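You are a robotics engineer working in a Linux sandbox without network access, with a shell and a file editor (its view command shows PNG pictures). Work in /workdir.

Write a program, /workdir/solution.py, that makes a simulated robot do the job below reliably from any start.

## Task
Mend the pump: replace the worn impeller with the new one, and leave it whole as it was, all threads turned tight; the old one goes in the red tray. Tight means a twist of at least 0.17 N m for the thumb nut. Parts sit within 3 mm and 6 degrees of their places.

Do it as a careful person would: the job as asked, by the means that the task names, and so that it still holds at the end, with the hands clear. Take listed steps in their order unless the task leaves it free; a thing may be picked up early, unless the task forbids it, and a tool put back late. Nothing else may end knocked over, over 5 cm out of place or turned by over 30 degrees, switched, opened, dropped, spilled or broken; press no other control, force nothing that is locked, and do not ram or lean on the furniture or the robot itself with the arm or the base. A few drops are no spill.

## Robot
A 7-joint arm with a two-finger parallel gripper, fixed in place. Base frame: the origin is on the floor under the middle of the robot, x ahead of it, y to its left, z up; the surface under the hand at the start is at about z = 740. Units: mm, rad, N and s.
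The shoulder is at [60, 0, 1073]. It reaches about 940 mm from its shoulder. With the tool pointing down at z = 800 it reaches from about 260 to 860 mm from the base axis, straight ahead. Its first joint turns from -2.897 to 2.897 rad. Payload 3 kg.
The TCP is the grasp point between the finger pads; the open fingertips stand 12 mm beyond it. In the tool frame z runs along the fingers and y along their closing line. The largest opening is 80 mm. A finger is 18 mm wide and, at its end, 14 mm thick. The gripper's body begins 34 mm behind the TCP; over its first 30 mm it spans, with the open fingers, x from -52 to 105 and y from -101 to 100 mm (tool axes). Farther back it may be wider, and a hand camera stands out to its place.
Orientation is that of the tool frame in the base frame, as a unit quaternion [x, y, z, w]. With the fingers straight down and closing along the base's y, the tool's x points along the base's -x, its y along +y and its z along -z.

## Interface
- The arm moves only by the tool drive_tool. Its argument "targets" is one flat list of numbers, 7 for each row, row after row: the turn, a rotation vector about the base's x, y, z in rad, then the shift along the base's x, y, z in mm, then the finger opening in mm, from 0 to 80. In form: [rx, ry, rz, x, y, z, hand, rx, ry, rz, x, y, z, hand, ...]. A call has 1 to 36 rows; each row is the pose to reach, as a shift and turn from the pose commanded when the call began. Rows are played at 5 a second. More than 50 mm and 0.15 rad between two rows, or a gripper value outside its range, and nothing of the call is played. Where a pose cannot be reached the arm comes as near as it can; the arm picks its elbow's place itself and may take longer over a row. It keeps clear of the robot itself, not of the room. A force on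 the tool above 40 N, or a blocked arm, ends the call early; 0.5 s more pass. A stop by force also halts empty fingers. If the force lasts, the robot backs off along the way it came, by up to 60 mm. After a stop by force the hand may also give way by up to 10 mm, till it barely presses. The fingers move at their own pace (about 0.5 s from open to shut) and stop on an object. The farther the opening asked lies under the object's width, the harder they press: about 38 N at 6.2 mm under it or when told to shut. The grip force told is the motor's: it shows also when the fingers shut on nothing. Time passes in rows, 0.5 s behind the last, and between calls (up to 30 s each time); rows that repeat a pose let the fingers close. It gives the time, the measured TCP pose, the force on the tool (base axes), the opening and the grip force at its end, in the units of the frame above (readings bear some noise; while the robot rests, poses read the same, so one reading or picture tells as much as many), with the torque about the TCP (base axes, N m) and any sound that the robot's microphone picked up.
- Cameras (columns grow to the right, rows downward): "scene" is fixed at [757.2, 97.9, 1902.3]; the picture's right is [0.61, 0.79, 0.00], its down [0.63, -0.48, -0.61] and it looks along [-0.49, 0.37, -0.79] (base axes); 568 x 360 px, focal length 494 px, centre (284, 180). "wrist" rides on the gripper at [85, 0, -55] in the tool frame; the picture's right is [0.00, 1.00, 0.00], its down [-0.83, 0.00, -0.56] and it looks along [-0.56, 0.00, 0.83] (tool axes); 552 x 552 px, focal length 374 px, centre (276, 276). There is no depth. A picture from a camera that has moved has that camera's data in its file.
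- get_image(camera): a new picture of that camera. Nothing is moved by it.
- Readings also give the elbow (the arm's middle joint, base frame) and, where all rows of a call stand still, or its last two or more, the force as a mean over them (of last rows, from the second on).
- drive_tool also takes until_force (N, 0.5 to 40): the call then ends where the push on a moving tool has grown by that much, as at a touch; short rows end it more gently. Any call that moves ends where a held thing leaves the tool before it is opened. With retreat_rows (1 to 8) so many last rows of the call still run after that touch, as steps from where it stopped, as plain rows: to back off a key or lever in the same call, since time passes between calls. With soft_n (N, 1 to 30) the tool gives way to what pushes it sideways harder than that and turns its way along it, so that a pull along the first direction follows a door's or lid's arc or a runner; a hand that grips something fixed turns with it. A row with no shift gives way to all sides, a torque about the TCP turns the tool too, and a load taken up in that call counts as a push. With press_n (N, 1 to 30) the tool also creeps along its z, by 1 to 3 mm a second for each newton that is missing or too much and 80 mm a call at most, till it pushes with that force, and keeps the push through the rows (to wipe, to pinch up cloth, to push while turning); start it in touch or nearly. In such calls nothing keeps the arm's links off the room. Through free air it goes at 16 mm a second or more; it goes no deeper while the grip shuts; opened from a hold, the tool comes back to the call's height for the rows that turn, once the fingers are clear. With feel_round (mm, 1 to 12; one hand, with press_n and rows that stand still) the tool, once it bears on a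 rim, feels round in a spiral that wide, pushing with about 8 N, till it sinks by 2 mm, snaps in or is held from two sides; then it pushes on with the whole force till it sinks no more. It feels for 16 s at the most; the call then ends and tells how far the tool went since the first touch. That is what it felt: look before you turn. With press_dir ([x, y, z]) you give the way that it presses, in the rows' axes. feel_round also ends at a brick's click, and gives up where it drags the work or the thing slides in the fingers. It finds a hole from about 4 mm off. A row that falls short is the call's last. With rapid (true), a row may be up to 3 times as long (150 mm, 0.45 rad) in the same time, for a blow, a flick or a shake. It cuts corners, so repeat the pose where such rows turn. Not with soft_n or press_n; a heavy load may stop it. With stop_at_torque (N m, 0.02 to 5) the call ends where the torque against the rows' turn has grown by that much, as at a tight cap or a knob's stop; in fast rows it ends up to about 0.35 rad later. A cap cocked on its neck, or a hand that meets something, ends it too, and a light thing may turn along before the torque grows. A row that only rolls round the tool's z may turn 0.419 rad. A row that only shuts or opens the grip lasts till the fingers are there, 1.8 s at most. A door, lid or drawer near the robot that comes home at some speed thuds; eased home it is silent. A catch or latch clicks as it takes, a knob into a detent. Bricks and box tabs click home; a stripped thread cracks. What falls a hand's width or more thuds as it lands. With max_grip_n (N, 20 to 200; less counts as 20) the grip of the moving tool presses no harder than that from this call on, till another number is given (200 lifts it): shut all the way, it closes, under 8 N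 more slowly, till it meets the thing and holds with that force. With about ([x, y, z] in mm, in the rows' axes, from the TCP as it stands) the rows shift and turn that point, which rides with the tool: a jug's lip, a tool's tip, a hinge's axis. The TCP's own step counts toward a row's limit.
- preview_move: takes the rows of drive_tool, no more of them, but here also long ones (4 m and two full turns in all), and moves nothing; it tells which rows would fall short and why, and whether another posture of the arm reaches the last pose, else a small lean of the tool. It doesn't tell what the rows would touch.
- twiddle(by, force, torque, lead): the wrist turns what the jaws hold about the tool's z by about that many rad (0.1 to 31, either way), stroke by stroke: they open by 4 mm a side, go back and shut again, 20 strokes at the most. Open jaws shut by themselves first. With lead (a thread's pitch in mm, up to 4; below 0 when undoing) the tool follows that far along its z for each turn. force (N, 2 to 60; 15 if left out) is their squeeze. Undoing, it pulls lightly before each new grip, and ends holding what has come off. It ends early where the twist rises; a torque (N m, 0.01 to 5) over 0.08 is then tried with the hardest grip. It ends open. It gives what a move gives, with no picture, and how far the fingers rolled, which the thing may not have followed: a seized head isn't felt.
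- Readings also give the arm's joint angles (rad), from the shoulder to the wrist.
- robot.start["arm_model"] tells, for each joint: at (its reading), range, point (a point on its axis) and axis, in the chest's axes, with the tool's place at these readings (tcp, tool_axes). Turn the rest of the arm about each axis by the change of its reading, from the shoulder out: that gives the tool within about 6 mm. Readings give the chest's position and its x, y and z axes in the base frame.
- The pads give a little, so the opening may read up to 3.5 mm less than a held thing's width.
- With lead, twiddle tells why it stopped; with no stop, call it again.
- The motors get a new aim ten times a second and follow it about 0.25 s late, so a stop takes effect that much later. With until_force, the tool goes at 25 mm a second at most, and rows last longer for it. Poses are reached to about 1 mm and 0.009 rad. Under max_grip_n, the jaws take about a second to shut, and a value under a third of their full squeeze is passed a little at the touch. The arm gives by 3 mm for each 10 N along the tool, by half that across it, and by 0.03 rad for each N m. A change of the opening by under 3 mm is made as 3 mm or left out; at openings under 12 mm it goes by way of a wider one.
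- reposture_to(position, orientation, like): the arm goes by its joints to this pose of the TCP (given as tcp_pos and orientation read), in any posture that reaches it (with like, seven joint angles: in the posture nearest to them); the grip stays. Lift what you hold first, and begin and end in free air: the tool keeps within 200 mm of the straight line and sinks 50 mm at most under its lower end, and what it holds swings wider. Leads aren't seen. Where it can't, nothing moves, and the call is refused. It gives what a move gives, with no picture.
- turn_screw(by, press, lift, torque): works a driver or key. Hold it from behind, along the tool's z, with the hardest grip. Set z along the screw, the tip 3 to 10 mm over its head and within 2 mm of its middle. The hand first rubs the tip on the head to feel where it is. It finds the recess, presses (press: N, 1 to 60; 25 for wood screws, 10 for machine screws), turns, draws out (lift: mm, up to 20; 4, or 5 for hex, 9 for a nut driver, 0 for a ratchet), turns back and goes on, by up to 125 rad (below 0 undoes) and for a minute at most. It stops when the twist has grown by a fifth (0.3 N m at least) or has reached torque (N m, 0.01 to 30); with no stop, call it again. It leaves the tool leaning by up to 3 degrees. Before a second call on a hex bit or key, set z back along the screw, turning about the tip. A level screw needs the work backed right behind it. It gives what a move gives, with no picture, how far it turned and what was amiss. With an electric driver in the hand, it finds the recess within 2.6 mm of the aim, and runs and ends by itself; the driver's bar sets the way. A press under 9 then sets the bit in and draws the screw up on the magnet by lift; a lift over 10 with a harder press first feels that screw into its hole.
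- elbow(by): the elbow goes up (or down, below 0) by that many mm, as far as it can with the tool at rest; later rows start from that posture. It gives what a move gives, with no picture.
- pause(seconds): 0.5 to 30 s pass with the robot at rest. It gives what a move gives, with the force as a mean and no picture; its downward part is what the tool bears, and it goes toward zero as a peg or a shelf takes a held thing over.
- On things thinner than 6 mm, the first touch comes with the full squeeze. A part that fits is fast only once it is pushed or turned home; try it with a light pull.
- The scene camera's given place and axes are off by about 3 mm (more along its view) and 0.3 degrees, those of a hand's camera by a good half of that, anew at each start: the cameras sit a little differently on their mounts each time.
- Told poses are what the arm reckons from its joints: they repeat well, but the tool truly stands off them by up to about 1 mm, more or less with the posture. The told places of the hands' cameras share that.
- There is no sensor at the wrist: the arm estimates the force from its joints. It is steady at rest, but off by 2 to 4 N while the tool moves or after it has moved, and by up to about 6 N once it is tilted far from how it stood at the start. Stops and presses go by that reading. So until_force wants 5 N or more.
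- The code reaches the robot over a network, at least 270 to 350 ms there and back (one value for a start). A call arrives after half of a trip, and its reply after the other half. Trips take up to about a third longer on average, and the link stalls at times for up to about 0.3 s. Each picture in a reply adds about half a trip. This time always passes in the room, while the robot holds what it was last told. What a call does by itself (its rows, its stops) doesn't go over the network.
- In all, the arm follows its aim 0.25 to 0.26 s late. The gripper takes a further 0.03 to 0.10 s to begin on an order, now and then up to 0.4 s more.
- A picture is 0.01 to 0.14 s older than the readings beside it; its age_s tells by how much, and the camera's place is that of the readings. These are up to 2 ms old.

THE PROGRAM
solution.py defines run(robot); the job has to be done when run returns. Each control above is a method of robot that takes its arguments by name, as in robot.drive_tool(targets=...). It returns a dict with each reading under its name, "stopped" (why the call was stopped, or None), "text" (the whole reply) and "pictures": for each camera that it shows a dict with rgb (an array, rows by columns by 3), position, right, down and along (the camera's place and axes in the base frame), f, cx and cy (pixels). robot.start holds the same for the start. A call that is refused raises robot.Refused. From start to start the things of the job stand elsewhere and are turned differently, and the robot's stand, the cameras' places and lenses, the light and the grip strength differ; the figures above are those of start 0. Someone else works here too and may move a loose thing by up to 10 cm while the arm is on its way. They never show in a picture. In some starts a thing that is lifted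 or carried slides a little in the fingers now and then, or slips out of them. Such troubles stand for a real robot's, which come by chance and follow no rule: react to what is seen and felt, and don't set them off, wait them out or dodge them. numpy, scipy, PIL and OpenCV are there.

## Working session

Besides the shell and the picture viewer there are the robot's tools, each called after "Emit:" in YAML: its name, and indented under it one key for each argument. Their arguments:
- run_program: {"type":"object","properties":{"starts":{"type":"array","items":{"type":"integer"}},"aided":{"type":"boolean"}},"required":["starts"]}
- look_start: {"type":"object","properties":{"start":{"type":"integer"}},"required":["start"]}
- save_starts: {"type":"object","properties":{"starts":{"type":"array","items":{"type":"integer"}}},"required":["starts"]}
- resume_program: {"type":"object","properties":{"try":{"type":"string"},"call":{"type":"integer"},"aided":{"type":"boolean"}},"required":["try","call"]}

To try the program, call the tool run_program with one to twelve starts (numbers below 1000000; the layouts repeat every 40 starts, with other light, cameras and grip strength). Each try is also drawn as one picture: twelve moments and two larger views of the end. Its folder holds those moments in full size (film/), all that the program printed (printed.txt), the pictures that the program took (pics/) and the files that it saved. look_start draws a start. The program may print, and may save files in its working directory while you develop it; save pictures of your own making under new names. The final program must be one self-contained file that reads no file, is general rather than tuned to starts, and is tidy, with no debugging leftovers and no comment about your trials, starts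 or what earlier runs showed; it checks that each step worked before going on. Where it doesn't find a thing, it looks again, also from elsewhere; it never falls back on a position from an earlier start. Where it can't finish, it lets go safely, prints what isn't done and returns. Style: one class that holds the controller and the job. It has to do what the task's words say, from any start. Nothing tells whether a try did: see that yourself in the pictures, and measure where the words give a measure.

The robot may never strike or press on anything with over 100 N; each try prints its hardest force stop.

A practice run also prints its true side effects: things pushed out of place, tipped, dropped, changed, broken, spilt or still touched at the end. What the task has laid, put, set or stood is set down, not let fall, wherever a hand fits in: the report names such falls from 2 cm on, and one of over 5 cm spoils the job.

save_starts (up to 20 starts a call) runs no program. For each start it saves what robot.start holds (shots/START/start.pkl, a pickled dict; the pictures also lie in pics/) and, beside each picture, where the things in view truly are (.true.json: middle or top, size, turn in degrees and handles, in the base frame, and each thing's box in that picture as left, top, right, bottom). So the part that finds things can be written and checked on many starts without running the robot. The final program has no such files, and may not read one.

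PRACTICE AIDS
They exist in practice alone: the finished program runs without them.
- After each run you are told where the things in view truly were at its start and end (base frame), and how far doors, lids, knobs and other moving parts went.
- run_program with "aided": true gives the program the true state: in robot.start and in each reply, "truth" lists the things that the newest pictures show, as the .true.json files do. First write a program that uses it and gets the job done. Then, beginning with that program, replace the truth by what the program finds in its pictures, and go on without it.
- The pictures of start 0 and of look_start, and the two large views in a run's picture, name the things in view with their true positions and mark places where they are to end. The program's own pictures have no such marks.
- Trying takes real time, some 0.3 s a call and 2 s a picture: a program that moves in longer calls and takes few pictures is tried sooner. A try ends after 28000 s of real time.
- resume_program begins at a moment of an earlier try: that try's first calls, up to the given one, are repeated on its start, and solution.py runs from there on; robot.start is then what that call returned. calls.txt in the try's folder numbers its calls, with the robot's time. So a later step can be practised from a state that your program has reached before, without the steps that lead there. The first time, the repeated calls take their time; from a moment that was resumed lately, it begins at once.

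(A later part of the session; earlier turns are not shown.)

```bash
cd /workdir && sed -n 330,780p main.py
```

```text
    for reach in (6, 4, 3, 2, 1.5, 1, 1):
        shift, _, current = unpack(state)
        nudged = [unpack(state + step) for step in np.diag(sigma * 1e-3)]
        rows = []
        for i, view in enumerate(current):
            points, at, normal, _ = visible_edges(view, placed(solids, shift @ guess), others)
            if len(at) < 12:
                return guess, 0.0, np.eye(4)
            points = moved(inverse(shift), points)
            slopes = [((pixels(v[i], moved(s, points)) - at) * normal).sum(1) * 1e3 for s, _, v in nudged]
            rows.append(np.column_stack([*edge_offsets(view, at, normal, reach), *slopes]))
        offset, weight, slope = np.split(np.vstack(rows), (1, 2), axis=1)
        step = np.zeros((12, 1))
        for _ in range(5):
            trusted = (slope * weight / (1 + ((offset - slope @ step) / (0.5 * reach)) ** 2)).T
            step = np.linalg.solve(trusted @ slope + np.eye(12), trusted @ offset - (state / sigma)[:, None])
        state += step[:, 0] * sigma
    shift, mount, current = unpack(state)
    return shift @ guess, min(agreement(view, placed(solids, shift @ guess), others) for view in current), mount


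def floor_grid(centre, level, cell, count):
    steps = (np.arange(count) - count / 2) * cell
    x, y = np.meshgrid(centre[0] + steps, centre[1] + steps)
    return np.dstack([x, y, np.full_like(x, level)])


def gaze(view, level):
    """Where the camera's axis meets that height."""
    eye, along = view["camera"][:3, 3], view["camera"][:3, 2]
    return (eye + along * (level - eye[2]) / along[2])[:2]


def ring_centres(view, solids, level, count=6):
    """Likely places of an upright thing, told by the circles about its axis."""
    cell, size = 1.25, 560
    rings = [(solid["pose"][2, 3] + solid["half"][2], radius) for solid in solids
             if solid["round"] and "top" in solid["edges"] and not solid["pose"][:2, 3].any()
             for radius in (solid["half"][0], solid["bore"]) if radius]
    total = np.zeros((size, size), np.float32)
    y, x = np.mgrid[-28:29, -28:29]
    for height, radius in rings:
        grid = floor_grid(gaze(view, level), level + height, cell, size)
        field = gradients(sample(view["rgb"], pixels(view, grid)))[2]
        ring = np.exp(-0.5 * (np.hypot(x, y) - radius / cell) ** 2 / 0.8 ** 2)
        for k, wave in enumerate((np.cos, np.sin)):
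            total += cv2.filter2D(field[..., k], -1, ring * wave(2 * np.arctan2(y, x)) / ring.sum())
    peaks = total == cv2.dilate(total, np.ones((15, 15)))
    return [np.array([*p[:2], level]) for p in grid[peaks][np.argsort(-total[peaks])[:count]]]


def clutter(view, level, size, hidden):
    """Places where edges of all directions crowd within that size, the most crowded first."""
    grid = floor_grid(gaze(view, level), level + size / 2, 2, 350)
    seen = in_sight(view, grid.reshape(-1, 3), hidden).reshape(grid.shape[:2]).astype(np.uint8)
    field = gradients(sample(view["rgb"], pixels(view, grid)))[2] * cv2.erode(seen, np.ones((7, 7)))[..., None]
    spread = cv2.GaussianBlur(np.dstack([field, np.linalg.norm(field, axis=2)]), (0, 0), 0.35 * size)
    crowd = spread[..., 2] - np.linalg.norm(spread[..., :2], axis=2)
    peaks = (crowd == cv2.dilate(crowd, np.ones((size, size)))) & (crowd > 0.02)
    return grid[peaks][np.argsort(-crowd[peaks])]


def lying_poses(view, thing, centre, level):
    """Poses in which a tipped part may lie near a place, each with its agreement."""
    points, eye = cloud(thing["solids"]), view["camera"][:3, 3]
    steps = floor_grid((0, 0), 0, 0.9 + thing["size"] / 60, 40).reshape(-1, 3)
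    for tipped, side in np.radians(thing["lies"]):
        rest = frame(turn=(0, tipped, 0)) @ frame(turn=(0, 0, -side))
        middle = moved(rest, points).mean(0)
        at = eye + (centre - eye) * (level + middle[2] - lowest(rest, points) - eye[2]) / (centre[2] - eye[2])
        shifts = pixels(view, at + steps) - pixels(view, at)
        poses = [frame(at, (0, 0, yaw)) @ frame(-middle) @ rest for yaw in np.arange(40) * math.pi / 20]
        scores = np.array([all_round(view, placed(thing["solids"], pose), (), "wide", shifts) for pose in poses])
        best = scores.max(1)
        peaks = np.flatnonzero((best >= np.roll(best, 1)) & (best > np.roll(best, -1)))
        for i in peaks[np.argsort(-best[peaks])[:3]]:
            yield best[i], frame(steps[scores[i].argmax()]) @ poses[i]


def red_rectangle(view, level):
    """Pose of the tray, if the view shows all of it."""
    grid = floor_grid(gaze(view, level), level + 11, 2, 400)
    red = sample(view["hue"], pixels(view, grid))[..., 0] > 0.5
    red = cv2.morphologyEx(red.astype(np.uint8), cv2.MORPH_CLOSE, np.ones((3, 3)))
    for contour in cv2.findContours(red, cv2.RETR_EXTERNAL, cv2.CHAIN_APPROX_NONE)[0]:
        rim = grid[contour[:, 0, 1], contour[:, 0, 0]]
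        centre, (length, width), degrees = cv2.minAreaRect(rim[:, :2].astype(np.float32))
        if 88 < max(length, width) < 135 and 68 < min(length, width) < 115 and in_sight(view, rim).mean() > 0.9:
            return frame((*centre, level), (0, 0, math.radians(degrees + 90 * (width > length))))
    return None


# --------------------------------------------------------------------------------------------- robot

class PumpRepair:
    """Controller and job. A step that meets trouble raises RuntimeError and is begun anew."""

    def __init__(self, robot):
        self.robot = robot
        self.reading = robot.start
        self.tool = self.measured_tool()
        self.opening = 80.0
        self.shoulder = np.add(robot.start["chest position"], robot.start["arm_model"]["point"][1])
        self.mount = np.eye(4)
        self.board = BOARD_GUESS
        self.wood = None  # hue of the board
        self.room = None  # points of the board, and how far each is from anything but bare wood
        self.loose = {}  # poses of the things that stand by themselves
        self.fitted = {name: THINGS[name]["seat"] for name in (*NUTS, "housing", "worn impeller")}
        self.held, self.grasp = None, None  # the part in the fingers and its pose in the tool frame
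        self.handled = set()  # parts that the hand has been at, and so may have tipped over
        self.doubtful = set()  # parts that have to be looked for anew
        self.pump_home = None  # the pump's pose before the hand was at it

    # ---- the arm

    def measured_tool(self):
        return frame(self.reading["tcp_pos"], Rot.from_quat(self.reading["orientation"]).as_rotvec())

    def settle(self):
        self.reading = self.robot.pause(seconds=0.5)
        self.tool = self.measured_tool()

    def bearing(self, at):
        return math.atan2(at[1] - self.shoulder[1], at[0] - self.shoulder[0])

    def radius(self, at):
        return np.hypot(at[0] - self.shoulder[0], at[1] - self.shoulder[1])

    def spare_reach(self, tool):
        way = tool[:3, 3] - WRIST_HEIGHT * tool[:3, 2] - self.shoulder
        return ARM_SPAN - math.hypot(np.linalg.norm(np.cross(way, tool[:3, 2])) - WRIST_OFFSET, way @ tool[:3, 2])

    def split(self, tool):
        """A tool pose as position, lean and yaw, the yaw unwrapped into the wrist's range."""
        lean = np.cross((0, 0, -1), tool[:3, 2])
        lean *= math.atan2(np.linalg.norm(lean), -tool[2, 2]) / (np.linalg.norm(lean) + 1e-12)
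        middle = self.bearing(tool[:3, 3]) + np.mean(ROLL_RANGE)
        return np.array([*tool[:3, 3], *lean, middle + wrap(heading(frame(turn=-lean) @ tool) - math.pi / 2 - middle)])

    def drive(self, rows, end, **options):
        """Play rows that lead to the pose end. Returns whether the touch that was asked for stopped them."""
        self.reading = self.robot.drive_tool(targets=[float(v) for row in rows for v in row], **options)
        self.opening = rows[-1][6]
        stopped = self.reading["stopped"] or ("a pose was out of reach" if "out of reach" in self.reading["text"] else "")
        self.tool = self.measured_tool() if stopped else end
        if stopped and "as much as was asked" not in stopped:
            raise RuntimeError(stopped)
        return bool(stopped)

    def move(self, goal, opening=None, pace=45, **options):
        """Go straight to a tool pose, by at most pace mm a row. Returns whether a touch ended the move."""
        start, change = self.split(self.tool), self.split(goal) - self.split(self.tool)
        turn = abs(change[6]) + np.linalg.norm(change[3:6])
        eased = self.held and not options
        count = math.ceil(max(0.1, np.linalg.norm(change[:3]) / pace, turn / 0.13) * (math.pi / 2 if eased else 1))
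        shares = np.arange(1, count + 1)[:, None] / count
        shares = (1 - np.cos(math.pi * shares)) / 2 if eased else shares
        way = [frame(s[:3], s[3:6]) @ hand_frame((0, 0, 0), s[6]) for s in start + change * shares]
        for first in range(0, count, 22):
            part = way[first:first + 22]
            rows = [[*Rot.from_matrix(pose[:3, :3] @ self.tool[:3, :3].T).as_rotvec(), *(pose - self.tool)[:3, 3],
                     self.opening if opening is None else opening] for pose in part]
            if self.drive(rows, part[-1], **options):
                return True
        return False

    def set_fingers(self, opening, **options):
        self.drive([[0] * 6 + [opening]] * 2, self.tool, **options)

    def safe_height(self):
        """Height of the TCP at which the hand and what it holds pass over everything."""
        hanging = THINGS[self.held]["grip"] + 5 if self.held else 14
        return self.board + NECK_TOP + 12 + hanging

    def rise(self):
        if self.tool[2, 3] < self.safe_height() - 1:
            self.move(raised(self.tool, self.safe_height() - self.tool[2, 3]))

    def travel(self, goal, opening=None):
        """Go to a tool pose over the top of everything."""
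        change = self.split(goal) - self.split(self.tool)
        if math.hypot(*change[:2]) > 6 or abs(change[3:]).sum() > 0.1:
            self.rise()
            if goal[2, 3] < self.safe_height() - 1:
                self.move(raised(goal, self.safe_height() - goal[2, 3]), opening)
        self.move(goal, opening)

    def arm_at(self, angles):
        """Tool pose, joint points and joint axes at these joint angles."""
        start = self.robot.start
        model, pose, points, axes = start["arm_model"], frame(start["chest position"]), [], []
        for point, axis, change in zip(model["point"], model["axis"], np.subtract(angles, model["at"])):
            points.append(moved(pose, np.array(point)))
            axes.append(pose[:3, :3] @ axis)
            pose = pose @ frame(point, np.array(axis) / np.linalg.norm(axis) * change) @ frame(np.negative(point))
        return pose @ frame(model["tcp"], Rot.from_quat(start["orientation"]).as_rotvec()), points, axes

    def reposture(self, tool, like):
        self.reading = self.robot.reposture_to(position=tool[:3, 3].tolist(), like=[float(v) for v in like],
                                               orientation=Rot.from_matrix(tool[:3, :3]).as_quat().tolist())
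        self.tool = self.measured_tool()
        if self.reading["stopped"]:
            raise RuntimeError(self.reading["stopped"])

    def unfold(self, bearing):
        """Take the working posture, first drawing the forearm out from behind the mast if it is there."""
        _, points, axes = self.arm_at(self.reading["joint angles"])
        along, beside = ((MAST - points[4][:2]) @ axis[:2] / np.linalg.norm(axis[:2]) for axis in axes[4:6])
        if beside < 70 and -250 < along < 0:
            for angles in ROUND_THE_MAST:
                self.reposture(self.arm_at(angles)[0], angles)
        self.reposture(self.lookout(self.shoulder[:2] + 670 * unit(bearing)), [bearing, -0.09, 0, 2.15, 0, 1.08, 0])

    def straighten(self):
        """Bring the elbow back over the arm, if leaning the hand has swung it aside."""
        if abs(self.reading["joint angles"][2]) > 0.7:
            self.move(raised(self.tool, self.safe_height() + 60 - self.tool[2, 3]))
            self.unfold(self.bearing(self.tool[:3, 3]))

    def lookout(self, at):
        """A high tool pose from which the camera overlooks that place."""
        bearing = self.bearing(at)
        out = np.clip(self.radius(at) - 150, 380, 660)
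        return hand_frame((*(self.shoulder[:2] + out * unit(bearing)), self.board + 330), bearing)

    def best_hand(self, options, opening, ignore):
        """Of (tool pose, cost) pairs, the cheapest that is in reach and keeps the hand clear of things."""
        points = cloud(self.surroundings(ignore))
        rated = []
        for tool, cost in options:
            yaw = self.split(tool)[6]
            roll = yaw - self.bearing(tool[:3, 3])
            if apart(tool, self.tool) < 15:
                cost += 2 * abs(yaw - self.split(self.tool)[6])
            spare = min(self.spare_reach(tool), self.spare_reach(raised(tool, self.board + 185 - tool[2, 3])))
            if ROLL_RANGE[0] <= roll <= ROLL_RANGE[1] and spare > 2:
                rated.append((cost + 0.5 * max(0, 8 - spare), tool))
        best, best_cost = None, math.inf
        for cost, tool in sorted(rated, key=lambda option: option[0]):
            if cost < best_cost:
                room = clearance(tool, opening, points)
                cost += 0.25 * max(0, 14 - room) + 100 * (room < 1)
                if cost < best_cost:
                    best, best_cost = tool, cost
        if best_cost >= 100:
            raise RuntimeError(f"the hand has no way to the {ignore}")
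        return best

    # ---- seeing

    def place_of(self, name):
        if name == self.held:
            return self.tool @ self.grasp
        return self.loose["pump"] @ self.fitted[name] if name in self.fitted else self.loose[name]

    def height_of(self, name):
        """How far a part on the pump stands over its seat."""
        return self.fitted[name][2, 3] - THINGS[name]["seat"][2, 3]

    def shape(self, name):
        """A thing's solids; the pump's include the parts on it that show."""
        solids = list(THINGS[name]["solids"])
        if name == "pump":
            for part in self.fitted:
                if "impeller" not in part or "housing" not in self.fitted:
                    solids += placed(THINGS[part]["solids"], raised(THINGS[part]["seat"], self.height_of(part)))
        return solids

    def surroundings(self, name):
        """The solids of all known things but the one named."""
        names = [*self.loose] + ([] if name == "pump" else [*self.fitted])
        return [solid for other in names if other != name
                for solid in placed(THINGS[other]["solids"], self.place_of(other))]

    def look(self):
        self.settle()
        picture = self.robot.get_image(camera="wrist")["pictures"]["wrist"]
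        half = self.reading["width"] / 2 + 0.5
        fingers = [block(-10, 10, half, half + 70, -80, 13), block(-10, 10, -half - 70, -half, -80, 13)]
        return make_view(picture, self.mount, placed(fingers, self.tool))

    def screens(self, name):
        """What may hide the thing named."""
        carried = placed(THINGS[self.held]["solids"], self.place_of(self.held)) if self.held else []
        return self.surroundings(name) + carried

    def right_colour(self, view, name, pose):
        if "blueness" not in THINGS[name]:
            return True
        points, (low, high) = moved(pose, cloud(THINGS[name]["solids"])), THINGS[name]["blueness"]
        points = points[in_sight(view, points, self.screens(name))]
        return len(points) and low < np.median(sample(view["hue"], pixels(view, points))[0, :, 1]) - self.wood[1] < high

    def match(self, views, name, guess, play):
        """The thing's pose near a guess and how well it agrees; (None, 0) if it isn't there."""
        thing, solids, screens, least = THINGS[name], self.shape(name), self.screens(name), GOOD_MATCH
        askew = (*play[:3], 0.1, 0.1, 0.1)
        if abs(guess[2, 2]) < math.cos(TIPPED):
            play, least = askew, GOOD_MATCH - 0.1
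        pose, score, _ = fit(views, solids, guess, play, screens)
        if name in self.doubtful and play in (ON_FLOOR, ANY_LEVEL) and score < SURE_MATCH:
            propped = fit(views, solids, guess, askew, screens)[:2]
            pose, score = propped if propped[1] > score + 0.1 else (pose, score)
        if "twin" in thing and score > least / 2:
            def merit(result):
                tell, body = placed(thing["tell"], result[0]), placed(solids, result[0])
                return 2 * result[1] + np.mean([agreement(view, tell, body) for view in views])
            pose, score = max((pose, score), fit(views, solids, pose @ thing["twin"], play, screens)[:2], key=merit)
        seen = score > least and (play is ON_STUDS or self.right_colour(views[-1], name, pose))
        return (pose, score) if seen else (None, 0)

    def near_board(self, at):
        """Whether a place is on the board or close to it. Farther off, walls may be in the arm's way."""
        if self.room is None:
            return -1.2 < self.bearing(at) < 2.0
        points, room = self.room
        return cv2.pointPolygonTest(cv2.convexHull(points[room > 15].astype(np.float32)), at[:2].tolist(), True) > -110

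    def hints(self, view, name):
        """Places in reach where a part may lie if it has tipped over."""
        places = clutter(view, self.board, THINGS[name]["size"], self.screens(name)) if name in self.handled else []
        return [at for at in places if self.radius(at) < 880 and self.near_board(at)][:3]

    def guesses(self, view, name):
        """Poses in which the view may show a thing, the upright ones first."""
        thing, solids = THINGS[name], self.shape(name)
        for centre in ring_centres(view, solids, self.board):
            turned = [frame(centre, (0, 0, yaw)) for yaw in np.arange(0, thing["turns"] + 0.01, 0.09)]
            yield max(turned, key=lambda pose: agreement(view, placed(solids, pose), field="wide"))
        lying = [result for at in self.hints(view, name) for result in lying_poses(view, thing, at, self.board)]
        yield from (pose for _, pose in sorted(lying, key=lambda result: -result[0])[:8])

    def search(self, view, name, best=None):
        """The pose of a thing that rests anywhere in the view, if one suits better than the best so far."""
        def merit(pose):
            return all_round(view, placed(self.shape(name), pose), self.screens(name))[0]

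        points = cloud(THINGS[name]["solids"])
        others = [pose for other, pose in self.loose.items() if other not in (name, "tray")]
        to_beat = SEARCH_MATCH if best is None else max(SEARCH_MATCH, merit(best))
        for guess in self.guesses(view, name):
            pose = self.match([view], name, guess, ANY_LEVEL)[0]
            if (pose is not None and abs(lowest(pose, points) - self.board) < 15 and self.radius(pose[:2, 3]) < 900
                    and all(apart(pose, other) > 15 for other in others) and merit(pose) > to_beat):
                best, to_beat = pose, merit(pose)
                if to_beat > SURE_MATCH:
                    break
        return best

    def spot(self, view, name, afresh=False):
        """Note where a loose thing is, if the view shows it."""
        if name == "tray":
            pose = red_rectangle(view, self.board)
        else:
            known = name in self.loose and not afresh
            pose, score = self.match([view], name, self.loose[name], ON_FLOOR) if known else (None, 0)
            if pose is None or (name in self.handled and score < SURE_MATCH):
                pose = self.search(view, name, pose)
        if pose is not None:
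            self.loose[name] = pose
        return pose is not None

    def inspect(self, name, at):
        """Whether a closer look, from up to three sides, shows the thing at a place."""
        over = self.shoulder[:2] + np.clip(self.radius(at), 380, 770) * unit(self.bearing(at))
        for roll in (0.3, 2.3, -1.5):
            self.travel(hand_frame((*over, self.safe_height() + 10), self.bearing(at) + roll))
            if self.spot(self.look(), name, afresh=True):
                return True
        return False

    def hunt(self, name, around):
        """Look for a loose thing from high up, ever farther from a place, and more closely at what might be it."""
        bearing, radius, inspected = self.bearing(around), self.radius(around), []
        for turn, out in ((0, 0), (-0.35, 0), (0.35, 0), (0, -170), (0, 130), (-0.7, 0), (0.7, 0), (-1.1, 0), (1.1, 0)):
            place = self.shoulder[:2] + (radius + out) * unit(bearing + turn)
            if not self.near_board(place):
                continue
            self.travel(self.lookout(place))
            view = self.look()
            if self.spot(view, name, afresh=True):
                return
            for at in self.hints(view, name):
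                if all(math.dist(at, other) > 40 for other in inspected):
                    inspected.append(at)
                    if self.inspect(name, at):
                        return
        raise RuntimeError(f"the {name} is nowhere to be seen")

    def hover(self, name, aim, opening=None):
        """Go to the tool pose aim(), which depends on a loose thing's place, and see that thing from there."""
        for _ in range(5):
            self.travel(aim(), opening)
            before, view = self.loose[name], self.look()
            if self.held:
                self.check_grasp(view)
            if not self.spot(view, name):
                self.hunt(name, before[:2, 3])
            elif apart(before, self.loose[name]) < 6:
                return view
        raise RuntimeError(f"the {name} doesn't show in one place")

    def check_grasp(self, view):
        """Measure how the held part sits in the fingers."""
        thing = THINGS[self.held]
        if self.reading["width"] < thing["width"] - 6:
            raise RuntimeError(f"the {self.held} isn't in the fingers")
        solids = thing["solids"]
        pose, score, _ = fit([view], solids, self.tool @ self.grasp, IN_HAND, pivot=self.tool)
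        if score < GOOD_MATCH + 0.1:
            guesses = [self.tool @ frame((x, 0, z), (0, pitch, 0)) @ self.grasp
                       for x in range(-6, 7, 2) for z in range(-4, 13, 2) for pitch in np.arange(-4, 5) * 0.1]
            guesses.sort(key=lambda guess: -agreement(view, placed(solids, guess), field="wide"))
            fits = [fit([view], solids, guess, IN_HAND, pivot=self.tool)[:2] for guess in guesses[:6]]
            pose, score = max([(pose, score), *fits], key=lambda result: result[1])
        if score < GOOD_MATCH - 0.1:
            raise RuntimeError(f"can't see how the {self.held} sits in the fingers")
        self.grasp = inverse(self.tool) @ pose

    def see_on_pump(self, view, name, height):
        """Note how a part sits on the pump, near a height over its seat, if the view shows it there."""
        seat = self.loose["pump"] @ THINGS[name]["seat"]
        pose = self.match([view], name, raised(seat, height), ON_STUDS)[0]
        if pose is None or apart(pose, seat) > 3 or tilt(pose) > 0.1 or pose[:3, 1] @ seat[:3, 1] < 0:
            return False
        self.loose.pop(name, None)
        self.fitted[name] = inverse(self.loose["pump"]) @ pose
        return True

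    def find_on_pump(self, name, height):
        """How far a part stands over its seat. If it shows there from no side, it counts as loose."""
        x, _, z = THINGS[name]["seat"][:3, 3]
        for turn in (0, 0.9, -0.9):
            view = self.hover("pump", lambda: self.over_pump(x, z + THINGS[name]["grip"] + 38, turn), 36)
            if self.see_on_pump(view, name, height):
                return self.height_of(name)
        self.loose[name] = self.place_of(name)
        self.fitted.pop(name, None)
        self.doubtful.add(name)
        raise RuntimeError(f"the {name} doesn't show in its place")

    def over_pump(self, x, height, turn=0.0):
        """Tool pose over a point of the pump's stud line, facing the pump's front."""
        pump = self.loose["pump"]
        at = moved(pump, np.array([x, 0, height]))
        yaw = self.bearing(at) + np.clip(wrap(heading(pump) + turn - self.bearing(at)), *ROLL_RANGE)
        return hand_frame(at, yaw)

    # ---- surveying
```

```bash
cd /workdir && sed -n 780,1260p main.py
```

```text
    def first_bearing(self):
        """Bearing of the brass and the yellow labels in the scene camera's picture."""
        view = make_view(self.robot.start["pictures"]["scene"])
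        grid = floor_grid(self.shoulder, self.board + 30, 5, 360)
        hue = sample(view["hue"], pixels(view, grid))
        yellow = grid[(hue[..., 1] < -0.55) & (abs(hue[..., 0] - 0.15) < 0.25)]
        bearings = [self.bearing(at) for at in yellow if 480 < self.radius(at) < 880]
        bearings = [bearing for bearing in bearings if -1.1 < bearing < 1.9]
        return max(bearings, key=lambda b: np.sum(abs(np.subtract(bearings, b)) < 0.1), default=0.4)

    def find_pump(self):
        """Find the pump, and with it as a gauge the board's height and how the camera sits on the hand."""
        if "pump" not in self.loose:
            self.unfold(self.first_bearing())
            if not self.spot(self.look(), "pump"):
                self.hunt("pump", self.shoulder[:2] + 670 * unit(self.bearing(self.tool[:3, 3])))
        views = [self.hover("pump", lambda: self.lookout(self.loose["pump"][:2, 3]))]
        pump = self.loose["pump"]
        bearing = self.bearing(pump[:2, 3])
        at = self.shoulder[:2] + min(self.radius(pump[:2, 3]), 770) * unit(bearing)
        shifts = []
        for turn in (1.5, 0, -1.5):
            views.append(self.hover("pump", lambda: hand_frame((*at, pump[2, 3] + 185), bearing + turn)))
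            shifts.append((self.loose["pump"] - pump)[:3, 3])
        guess = frame(np.mean(shifts, axis=0)) @ pump
        pump, score, mount = fit(views, self.shape("pump"), guess, ANY_LEVEL, camera_play=CAMERA_PLAY)
        if score < GOOD_MATCH:
            raise RuntimeError("the views of the pump don't agree")
        self.mount, self.board = self.mount @ mount, pump[2, 3]
        self.loose["pump"] = frame(pump[:3, 3], (0, 0, heading(pump) - math.pi / 2))
        ring = np.array([[*(radius * unit(0.1 * k)), 0] for radius in (110, 125, 140) for k in range(63)])
        self.wood = np.median(sample(views[0]["hue"], pixels(views[0], moved(pump, ring)))[0], axis=0)
        error = self.feel_neck()
        self.mount = self.mount @ frame(error * views[-1]["camera"][2, :3])
        self.board += error
        self.pump_home = self.loose["pump"] = raised(self.loose["pump"], error)

    def feel_neck(self):
        """How much higher the pump's neck is to the touch than it looks."""
        seen = self.over_pump(0, NECK_TOP + FINGERTIP)
        self.travel(raised(seen, 9), 12)
        if not self.move(raised(seen, -7), pace=2, until_force=5):
            raise RuntimeError("the pump isn't felt where it shows")
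        error = self.tool[2, 3] - seen[2, 3]
        self.move(raised(seen, 30))
        self.set_fingers(80)
        return error

    def survey(self):
        """Find the tray and the new impeller, and map where the board is bare."""
        centre = self.loose["pump"][:2, 3]
        grid = floor_grid(centre, self.board, 3, 300)
        bare = np.zeros(grid.shape[:2], bool)
        for turn in (-0.3, 0, 0.3):
            self.travel(self.lookout(self.shoulder[:2] + self.radius(centre) * unit(self.bearing(centre) + turn)))
            view = self.look()
            at = pixels(view, grid)
            plain = np.linalg.norm(sample(view["wide"], at), axis=2) < 0.2
            wooden = np.linalg.norm(sample(view["hue"], at) - self.wood, axis=2) < 0.085
            bare |= plain & wooden & in_sight(view, grid.reshape(-1, 3)).reshape(bare.shape)
            for name in ("tray", "new impeller"):
                if name not in self.loose:
                    self.spot(view, name)
        bare = cv2.medianBlur(bare.astype(np.uint8), 3)
        self.room = grid[::3, ::3, :2].reshape(-1, 2), 3 * cv2.distanceTransform(bare, cv2.DIST_L2, 5)[::3, ::3].ravel()
        for name in ("tray", "new impeller"):
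            if name not in self.loose:
                self.hunt(name, centre)

    def free_places(self, name):
        """Places on the board, the best first: bare, near the pump, and leaving the hand room at everything."""
        points, room = self.room
        size, radius = THINGS[name]["size"], self.radius(points.T)
        taken = {other: pose[:2, 3] for other, pose in self.loose.items() if other != name}
        if name != "housing" and "housing" in self.fitted:
            taken["housing"] = self.free_places("housing")[0]
        margins = [room - min(size, 35) - 10, np.minimum(780 - radius, radius - 420)]
        margins += [np.linalg.norm(points - at, axis=1) - size - THINGS[other]["size"] - 12 for other, at in taken.items()]
        cost = np.linalg.norm(points - taken["pump"], axis=1) + 0.3 * abs(radius - 620)
        for margin in margins:
            cost += 100 * np.maximum(-margin, 0) + 3 * np.maximum(45 - margin, 0)
        return points[cost.argsort()]

    def rule_out(self, at):
        """Count the board as no longer bare round a place."""
        points, room = self.room
        self.room = points, np.minimum(room, np.linalg.norm(points - at[:2], axis=1) - 25)

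    # ---- handling parts

    def span(self, name):
        """Opening with which the fingers pass round a part."""
        thing = THINGS[name]
        return min(80, 2 * thing["size"] + 16) if tilt(self.place_of(name)) > TIPPED else thing["width"] + 16

    def upright_grips(self, name):
        pose = self.place_of(name)
        at = moved(pose, np.array([0, 0, THINGS[name]["grip"]]))
        liked = heading(pose if name == "housing" else self.loose["pump"])
        if name in self.loose and name != "housing":
            liked = self.bearing(at)
        options = [(hand_frame(at, liked + turn, pitch), abs(turn) + 8 * abs(pitch))
                   for turn in np.arange(-20, 21) * math.pi / 20 for pitch in (0, 0.1, 0.2, 0.3, 0.42, -0.25)]
        return [(tool, cost + 30 * max(0, abs(tool[:3, 1] @ pose[:3, 2]) - 0.03)) for tool, cost in options]

    def lying_grips(self, name):
        """Grips across a tipped part, best those that lean over its top, so that the hand can turn it far."""
        pose = self.loose[name]
        at = moved(pose, np.array([0, 0, THINGS[name]["waist"]]))
        floor = lowest(pose, cloud(THINGS[name]["solids"]))
        to_foot = math.atan2(-pose[1, 2], -pose[0, 2])
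        options = [(hand_frame(at, to_foot + math.pi), 10)]
        for yaw in np.arange(20) * math.pi / 10 if pose[2, 2] < -0.97 else [to_foot]:
            roll = self.split(hand_frame(at, yaw))[6] - self.bearing(at)
            options += [(hand_frame(at, yaw, pitch), 5 - 10 * pitch + 0.1 * abs(roll - LEANING_ROLL))
                        for pitch in (0, 0.15, 0.3, 0.43) if roll > ROLL_RANGE[0] + 2 * pitch]
        options = [(tool @ frame((0, 0, 4 - FINGERTIP)), cost) for tool, cost in options]
        return [(raised(tool, max(0, floor + 1.5 - lowest(tool, HAND_CORNERS))), cost) for tool, cost in options]

    def hand_for(self, name):
        """Tool pose for gripping a part."""
        grips = self.lying_grips if tilt(self.place_of(name)) > TIPPED else self.upright_grips
        return self.best_hand(grips(name), self.span(name), name)

    def pick(self, name):
        """Grip a part wherever and however it rests, and lift it clear."""
        thing, seated = THINGS[name], name in self.fitted
        if seated:
            view = self.hover("pump", lambda: raised(self.hand_for(name), 40), self.span(name))
            if not self.see_on_pump(view, name, self.height_of(name)):
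                self.find_on_pump(name, self.height_of(name))
            if name in NUTS and self.height_of(name) < THREAD_LENGTH - 2:
                raise RuntimeError(f"the {name} is still on its thread")
        else:
            if name in self.doubtful:
                self.hunt(name, self.loose[name][:2, 3])
            self.doubtful.add(name)
            far = self.hover(name, lambda: raised(self.hand_for(name), 120), self.span(name))
            near = self.hover(name, lambda: raised(self.hand_for(name), 32), self.span(name))
            pose = self.match([far, near], name, self.loose[name], ANY_LEVEL)[0]
            self.loose[name] = self.loose[name] if pose is None else pose
        pose, hand = self.place_of(name), self.hand_for(name)
        self.travel(raised(hand, min(self.tool[2, 3] - hand[2, 3], 25)), self.span(name))
        self.handled.add(name)
        if self.move(hand, pace=5, until_force=10) and self.tool[2, 3] > hand[2, 3] + 3:
            raise RuntimeError(f"the fingers met something over the {name}")
        self.set_fingers(0, max_grip_n=45)
        widest = thing["width"] + 3 if tilt(pose) < TIPPED else 2 * thing["size"] + 3
        if not thing["width"] - 5 < self.reading["width"] < widest:
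            raise RuntimeError(f"the fingers didn't close on the {name}")
        lift = thing["free"] + 5 - self.height_of(name) if seated else 15
        self.held, self.grasp = name, inverse(hand) @ pose
        self.fitted.pop(name, None)
        self.loose.pop(name, None)
        self.doubtful.discard(name)
        stuck = seated and self.move(raised(hand, 6), pace=2, until_force=7)
        if not stuck:
            self.move(raised(hand, lift), pace=10)
        if not stuck and tilt(pose) < TIPPED:
            view = self.look()
            self.check_grasp(view)
            stuck = seated and name in NUTS and self.match([view], "pump", self.loose["pump"], ON_FLOOR)[0] is None
        if stuck:
            self.move(hand, pace=3, until_force=15)
            self.let_go()
            self.fitted[name] = inverse(self.loose["pump"]) @ self.loose.pop(name)
            raise RuntimeError(f"the {name} doesn't come off")

    def hand_to_turn_up(self, lean):
        """Tool pose that rests the held part on the board, as near to upright as a lean of that size allows."""
        name, pump = self.held, self.bearing(self.loose["pump"][:2, 3])
        points, options = cloud(THINGS[name]["solids"]), []
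        over_top = self.grasp[0, 2] > -0.1
        places = [at for at in self.free_places(name) if not FOREARM_SWEEP[0] < pump - self.bearing(at) < FOREARM_SWEEP[1]]
        for rank, at in enumerate(places[:600:15]):
            yaw = self.bearing(at) + (LEANING_ROLL if over_top else LEANING_ROLL - math.pi)
            for pitch in np.linspace(-lean, 0, 16) if over_top else [0]:
                tool = hand_frame((0, 0, 0), yaw, pitch)
                part = tool @ self.grasp
                tool = frame((*(at - moved(part, points.mean(0))[:2]), self.board - lowest(part, points))) @ tool
                if lowest(tool, HAND_CORNERS) > self.board + 1:
                    options.append((tool, 10 * tilt(part) + 0.1 * rank + 30 * max(0, self.bearing(at) - NEAR_MAST)))
        return self.best_hand(options, min(80, 2 * THINGS[name]["size"] + 22), name)

    def touch_down(self, hand, over):
        """Lower the held part from that far over a tool pose till it rests. A place where this fails isn't used again."""
        try:
            self.travel(raised(hand, over))
            if not self.move(raised(hand, -8), pace=2, until_force=5) or self.tool[2, 3] > hand[2, 3] + 8:
                raise RuntimeError(f"the {self.held} didn't touch down at the height of its place")
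        except RuntimeError:
            self.rule_out((hand @ self.grasp)[:3, 3])
            raise

    def turn_up(self, lean):
        name = self.held
        self.touch_down(self.hand_to_turn_up(lean), 25)
        self.let_go(min(80, 2 * THINGS[name]["size"] + 22))
        self.doubtful.add(name)
        self.straighten()

    def take(self, name):
        """Get a part into the fingers upright, standing it up first if it has tipped over."""
        for _ in range(6):
            if self.held != name:
                self.pick(name)
            if self.grasp[2, 2] < -math.cos(0.85):
                return
            self.turn_up(FULL_LEAN)
        raise RuntimeError(f"the {name} doesn't stand up")

    def let_go(self, opening=None):
        """Open the fingers and draw back from the part, which then counts as loose."""
        name = self.held
        self.loose[name] = self.place_of(name)
        self.held = None
        self.set_fingers(opening or THINGS[name]["width"] + 12)
        self.move(raised(self.tool, 40), pace=20)

    def hand_to_stand(self, at):
        """Tool pose that stands the held part at a point, leaning it only where the reach needs that."""
        outward = np.array([*unit(self.bearing(at) - math.pi / 2), 0])
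        options = []
        for yaw in np.arange(40) * math.pi / 20:
            tool = frame(at, (0, 0, yaw)) @ inverse(self.grasp)
            turn = abs(wrap(self.split(tool)[6] - self.bearing(at)))
            options += [(frame(at, lean * outward) @ frame(np.negative(at)) @ tool, turn + 12 * lean)
                        for lean in (0, 0.1, 0.17, 0.24, 0.31)]
        return self.best_hand(options, THINGS[self.held]["width"] + 12, self.held)

    def stand(self, at):
        """Lower the held part till it touches, and let go."""
        name = self.held
        self.travel(raised(self.hand_to_stand(at), 22))
        self.check_grasp(self.look())
        self.touch_down(self.hand_to_stand(at), 14)
        self.let_go()
        if not self.spot(self.look(), name):
            raise RuntimeError(f"the {name} doesn't stand where it was put")

    def lay_aside(self, name):
        self.take(name)
        self.stand((*self.free_places(name)[0], self.board))

    def hand_to_fit(self, height):
        """Tool pose that holds the held part at a height over its seat."""
        thing, pump = THINGS[self.held], self.loose["pump"]
        step = thing["turns"] or math.pi / 20
        tools = [spun(pump @ thing["seat"], yaw) @ inverse(self.grasp) for yaw in np.arange(0, math.tau - 0.01, step)]
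        options = [(tool, abs(wrap(self.split(tool)[6] - heading(pump)))) for tool in tools]
        return raised(self.best_hand(options, thing["width"] + 12, self.held), height)

    def put_on(self, name, rest=0.0):
        """Bring a part to its seat, where it comes to rest that high, and see that it sits there."""
        if name in self.fitted and self.find_on_pump(name, self.height_of(name)) < rest + 2.5:
            return
        self.take(name)
        above = THINGS[name]["free"] + 7
        self.hover("pump", lambda: self.hand_to_fit(above))
        self.move(self.hand_to_fit(above - 3))
        home = self.hand_to_fit(rest)
        self.move(raised(home, -4), pace=3, until_force=6 if name in NUTS else 12)
        if name in NUTS and self.tool[2, 3] > home[2, 3] + 5:
            self.feel_for_stud()
        if self.tool[2, 3] > home[2, 3] + (5 if name in NUTS else 2):
            self.move(raised(home, above - rest), pace=8)
            raise RuntimeError(f"the {name} caught on its way down")
        self.let_go()
        view = self.look()
        if not (self.spot(view, "pump") and self.see_on_pump(view, name, rest)):
            self.find_on_pump(name, rest)
        if self.height_of(name) > rest + 2.5:
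            raise RuntimeError(f"the {name} sits too high")

    # ---- the thumb nuts

    def feel_for_stud(self):
        """Rub the held nut round on the tip of the stud till it sinks over it."""
        self.reading = self.robot.drive_tool(targets=[0.0] * 21, press_n=8, feel_round=3)
        self.tool = self.measured_tool()

    def nut_height(self, name):
        return self.find_on_pump(name, self.height_of(name))

    def hand_at_nut(self, name, roll):
        """Tool pose with the fingers round a nut, the hand turned by roll from its bearing."""
        at = raised(self.place_of(name), 17 - self.height_of(name))[:3, 3]
        return hand_frame(at, self.bearing(at) + roll)

    def reach_nut(self, name, roll):
        view = self.hover("pump", lambda: raised(self.hand_at_nut(name, roll), 33), 34)
        self.see_on_pump(view, name, self.height_of(name))
        if self.move(self.hand_at_nut(name, roll), pace=5, until_force=10):
            raise RuntimeError(f"the fingers met something over the {name}")

    def turn_nut(self, name, angle, grips):
        """Turn a nut by an angle (above 0 undoes it) for each grip force given, regripping in between."""
        self.reach_nut(name, STROKE_START + (STROKE if angle < 0 else 0))
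        rolls = np.linspace(0, angle, math.ceil(abs(angle) / 0.41) + 1)
        lead = angle / math.tau * THREAD_PITCH
        rows = [[0, 0, 0, 0, 0, 0, 15]] + [[0, 0, roll, 0, 0, lead, 15] for roll in (*rolls, angle)]
        rows += [[0, 0, roll, 0, 0, lead, 33] for roll in (angle, *rolls[::-1])] + [[0, 0, 0, 0, 0, 0, 33]]
        for grip in grips:
            self.drive(rows, self.tool, max_grip_n=grip)
            height = self.height_of(name)
            self.fitted[name] = raised(self.fitted[name], np.clip(height + lead, 0, THREAD_LENGTH) - height)

    def remove_nut(self, name):
        if name in self.fitted:
            self.draw_pump_near()
            turns = (THREAD_LENGTH + 0.6 - self.nut_height(name)) / THREAD_PITCH
            self.turn_nut(name, STROKE, [45] + [25] * max(1, math.ceil(turns * math.tau / STROKE) - 1))
        self.lay_aside(name)

    def start_nut(self, name):
        """Set a nut on its stud and run it down to just short of the housing."""
        self.draw_pump_near()
        self.put_on(name, THREAD_LENGTH)
        height = self.height_of(name)
        for _ in range(4):
            strokes = int((min(height, THREAD_LENGTH) - 0.7) / THREAD_PITCH * math.tau / STROKE)
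            if strokes < 1:
                return
            self.turn_nut(name, -STROKE, [20] * strokes)
            height = self.nut_height(name)
        raise RuntimeError(f"the {name} doesn't run down its thread")

    def twist_holds(self, name):
        """Whether the nut stands the twist that counts as tight without turning on."""
        self.reach_nut(name, 0.8)
        self.reading = self.robot.twiddle(by=3, force=40, torque=TIGHT, lead=THREAD_PITCH)
        self.tool = self.measured_tool()
        holds = "twist" in (self.reading["stopped"] or "")
        self.set_fingers(34)
        return holds

    def tighten(self):
        """Tighten the nuts by turns, so that the housing stays level, till the fingers slip on both."""
        self.draw_pump_near()
        for name in NUTS:
            if name not in self.fitted:
                self.start_nut(name)
        for name in NUTS[::-1] * 3:
            self.turn_nut(name, -STROKE, [38])
        for name in NUTS:
            if self.nut_height(name) > 2.5 or not any(self.twist_holds(name) for _ in range(3)):
                raise RuntimeError(f"the {name} isn't tight")

    # ---- the job

    def carry_pump(self, goal):
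        """Take the closed pump by its neck and move it to a pose close by."""
        self.hover("pump", lambda: self.over_pump(0, 160), 40)
        if self.move(self.over_pump(0, 116), pace=5, until_force=10):
            raise RuntimeError("the fingers met something over the pump")
        self.set_fingers(0, max_grip_n=200)
        pump, start = self.loose["pump"], self.tool
        way = frame((*goal[:2, 3], 0), (0, 0, heading(goal) - heading(pump))) @ frame((*-pump[:2, 3], 0))
        self.move(raised(start, 5), pace=2)
        self.move(way @ raised(start, 5), pace=3)
        self.move(way @ start, pace=2)
        self.loose["pump"] = way @ pump
        self.set_fingers(40)
        self.hover("pump", lambda: self.over_pump(0, 160))

    def draw_pump_near(self):
        """Bring the far nut within reach of an upright hand, if it isn't and a nut holds the housing down."""
        if not any(name in self.fitted and self.height_of(name) < 3 for name in NUTS):
            return
        for _ in range(3):
            pump = self.loose["pump"]
            spare = min(self.spare_reach(self.over_pump(x, 150)) for x in (-STUD_X, STUD_X))
            if spare > 8:
                return
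            self.carry_pump(frame((*(spare - 17) * unit(self.bearing(pump[:2, 3])), 0)) @ pump)
        raise RuntimeError("the pump stays out of reach")

    def put_pump_back(self):
        """Return the pump to its place, if it was drawn near or has crept along with the nuts."""
        self.hover("pump", lambda: self.over_pump(0, 160))
        for _ in range(3):
            pump = self.loose["pump"]
            if apart(pump, self.pump_home) < 12 and abs(wrap(heading(pump) - heading(self.pump_home))) < 0.1:
                return
            self.carry_pump(self.pump_home)
        raise RuntimeError("the pump isn't back in its place")

    def tray_place(self):
        centre = self.loose["tray"][:2, 3]
        nearer = np.clip(self.radius(centre) - 780, 0, 10)
        return (*(centre - nearer * unit(self.bearing(centre))), self.board + TRAY_FLOOR)

    def discard_worn(self):
        name = "worn impeller"
        self.take(name)
        self.hover("tray", lambda: raised(self.hand_to_stand(self.tray_place()), 130))
        self.stand(self.tray_place())
        if (abs((inverse(self.loose["tray"]) @ self.loose[name])[:3, 3]) > (32, 26, 30)).any():
            raise RuntimeError("the worn impeller isn't in the tray")

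    def withdraw(self):
        """Set down what is held, and lift the open hand clear."""
        self.recover()
        if self.held:
            self.turn_up(0)
        if "pump" in self.loose:
            self.travel(self.lookout(self.loose["pump"][:2, 3]))

    def recover(self):
        """After trouble: keep the part if it is still held, otherwise open the fingers, and rise."""
        self.settle()
        if self.held and self.reading["width"] < THINGS[self.held]["width"] - 6:
            name, self.held = self.held, None
            pose = self.tool @ self.grasp
            self.loose[name] = frame((*pose[:2, 3], self.board), (0, 0, heading(pose) - math.pi / 2))
            self.doubtful.add(name)
            if apart(pose, self.loose["pump"] @ THINGS[name]["seat"]) < 5:
                self.fitted[name] = raised(THINGS[name]["seat"], THREAD_LENGTH * (name in NUTS))
                del self.loose[name]
        if not self.held:
            self.set_fingers(min(self.reading["width"] + 12 * (self.reading["finger_force"] > 3), 80))
        self.rise()
        self.straighten()

    def attempt(self, step, *arguments):
        for tried in range(6):
            try:
                if tried:
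                    self.recover()
                step(*arguments)
                return True
            except (RuntimeError, self.robot.Refused) as trouble:
                print(f"{self.reading['time_s']:.0f} s: {trouble}")
        return False

    def run(self):
        steps = [("find the pump", self.find_pump),
                 ("find the tray and the new impeller", self.survey),
                 *[(f"take off the {name}", self.remove_nut, name) for name in NUTS],
                 ("take off the housing", self.lay_aside, "housing"),
                 ("put the worn impeller in the tray", self.discard_worn),
                 ("fit the new impeller", self.put_on, "new impeller"),
                 ("fit the housing", self.put_on, "housing"),
                 *[(f"screw on the {name}", self.start_nut, name) for name in NUTS],
                 ("tighten the nuts", self.tighten),
                 ("put the pump back", self.put_pump_back)]
        while steps and self.attempt(*steps[0][1:]):
            steps.pop(0)
        self.attempt(self.withdraw)
        print("Not done: " + "; ".join(step[0] for step in steps) if steps else "The pump is mended.")


def run(robot):
    PumpRepair(robot).run()
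```

```bash
cd /workdir && cat ed.py && cat devtail.py | head -60 && awk 'length > 120 {print FILENAME": "FNR": "length}' main.py && ls -d runs/* 2>/dev/null | tail -3; ls
```

```text
class Ed:
    def __init__(s,p): s.p=p; s.s=open(p).read()
    def __call__(s,a,b):
        assert s.s.count(a)==1,(a,s.s.count(a)); s.s=s.s.replace(a,b)
    def between(s,a,b,new):
        assert s.s.count(a)==1,(a,s.s.count(a)); i=s.s.index(a); j=s.s.index(b,i+1); s.s=s.s[:i]+new+s.s[j:]
    def save(s): open(s.p,'w').write(s.s)


import pickle, time, traceback
class Dev(PumpRepair):
    def __init__(s, robot):
        s.f = open('log.txt', 'w'); s.truth = []; s.n = 0; s.depth = 0
        super().__init__(robot)
    def log(s, *a): print(f"{s.reading['time_s']:6.1f}", *a, file=s.f, flush=True)
    def err(s, name, pose):
        tn = {'pump': 'pump motor', 'housing': 'pump housing', 'left nut': 'thumb nut', 'right nut': 'thumb nut'}.get(name, name); out = []
        for t in s.truth:
            if t['name'] == tn and 'centre' in t:
                c = np.array(t['centre'], float); y = math.radians(t['yaw'])
                if name == 'housing': c[:2] += 12 * unit(y + math.pi / 2)
                c[2] = t['foot_top_z'][0]; out.append((np.linalg.norm(pose[:3, 3] - c), pose[:3, 3] - c, round(math.degrees(wrap(heading(pose) - math.pi / 2 - y)), 1), t['tilt']))
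        return min(out, key=lambda o: o[0])[1:] if out else ''
    def look(s):
        v = super().look(); s.truth = s.robot.img.get('truth') or []; s.n += 1
        d = {**s.reading, **s.robot.img}
        pickle.dump((d, {k: getattr(s, k) for k in ('mount', 'board', 'wood', 'loose', 'fitted', 'held', 'grasp', 'opening', 'room', 'handled', 'doubtful', 'pump_home')}), open(f'v{s.n:03d}.pkl', 'wb'))
        s.log('LOOK', s.n, s.reading['tcp_pos'], 'w', s.reading['width']); return v
    def match(s, views, name, guess, play):
        pose, score = super().match(views, name, guess, play)
        if s.depth: pass
        elif pose is not None: s.log('   match', name, round(score, 2), pose[:3, 3], 'tilt', round(math.degrees(tilt(pose))), 'err', *s.err(name, pose))
        else:
            p, sc, _ = fit(views, s.shape(name), guess, play, s.screens(name)); s.log('   NOMATCH', name, round(sc, 2), '' if s.right_colour(views[-1], name, p) else 'COLOUR', p[:3, 3], 'err', *s.err(name, p))
        return pose, score
    def search(s, view, name, best=None):
        s.depth = 1; pose = super().search(view, name, best); s.depth = 0
        s.log('   search', name, *([None] if pose is None else [all_round(view, placed(s.shape(name), pose), s.screens(name)), pose[:3, 3], 'tilt', round(math.degrees(tilt(pose))), 'err', *s.err(name, pose)]))
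        return pose
    def feel_neck(s):
        e = super().feel_neck(); s.log('   felt', round(e, 2), 'board seen', round(s.board, 2)); return e
    def turn_up(s, lean):
        s.log('TURN_UP', s.held, s.grasp[:3, 2], s.grasp[:3, 3]); super().turn_up(lean); s.log('   hand pitch', round(180 - math.degrees(tilt(s.tool))))
    def check_grasp(s, view):
        super().check_grasp(view); p = s.tool @ s.grasp
        s.log('   grasp', s.held, round(agreement(view, placed(THINGS[s.held]['solids'], p)), 2), s.grasp[:3, 3], 'tilt', round(tilt(p), 3), 'err', *s.err(s.held, p))
    def drive(s, rows, end, **o):
        try: return super().drive(rows, end, **o)
        finally:
            l = s.reading
            if o or l['stopped'] or 'out of reach' in l['text']: s.log('   drive', o, l['tcp_pos'], 'aim', end[:3, 3], 'F', l['ft_force'], 'Tz', l['torque'][2], 'w', l['width'], l['finger_force'], 'q7', l['joint angles'][6], (l['stopped'] or '')[:50], 'SHORT' * ('out of reach' in l['text']))
            if 'sound' in l and l['sound']: s.log('   SOUND', l['sound'])
    def twist_holds(s, name):
        r = super().twist_holds(name); s.log('   twist', name, r); return r
    def attempt(s, step, *a):
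        s.log('STEP', step.__name__, *a); return super().attempt(step, *a)
    def recover(s):
        s.log('RECOVER', s.held); super().recover()
    def find_pump(s):
        super().find_pump(); s.log('   mount', s.mount[:3, 3], Rot.from_matrix(s.mount[:3, :3]).as_rotvec() * 1000, 'board', s.board, 'wood', s.wood)
class Spy:
    def __init__(s, robot): s.robot = robot; s.job = None
    def __getattr__(s, k): return getattr(s.robot, k)
    def get_image(s, **o):
        s.img = s.robot.get_image(**o); return s.img
    def twiddle(s, **o):
        r = s.robot.twiddle(**o); s.job.log('   twiddle', o, r['stopped'], r['torque'], r['text'][-170:].replace('\n', ' ')); return r
main.py: 474: 122
main.py: 858: 123
main.py: 954: 123
main.py: 966: 122
runs/044_start237
runs/044_start238
runs/044_start239
a1.py
a2.py
a3.py
a4.py
a5.py
a6.py
a7.py
at.py
base7.py
bundle.py
crop.py
dbg.py
devtail.py
dims.py
e1.py
e10.py
e2.py
e3.py
e4.py
e5.py
e6.py
e7.py
e8.py
e9.py
ed.py
ev1.py
ev10.py
ev11.py
ev12.py
ev2.py
ev3.py
ev4.py
ev5.py
ev6.py
ev7.py
ev8.py
ev9.py
exp1.py
exp2.py
exp3.py
exp4.py
exp5.py
exp6.py
exp7.py
exp8.py
exphead.py
fit22.py
gt.py
hooks.py
hue.py
kin.py
lib.py
main.py
main_024.py
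main_025.py
main_036.py
main_038.py
main_044.py
mk.sh
p1.py
p2.py
p3.py
p4.py
p5.py
pics
plan.py
plan2.py
plan3.py
plan4.py
plan5.py
plan6.py
rj.py
runs
shots
show.py
solution.py
start0
t1.py
t2.py
t2b.py
t3.py
t4.py
t5.py
t6.py
t7.py
tmp
util.py
vis.py
```

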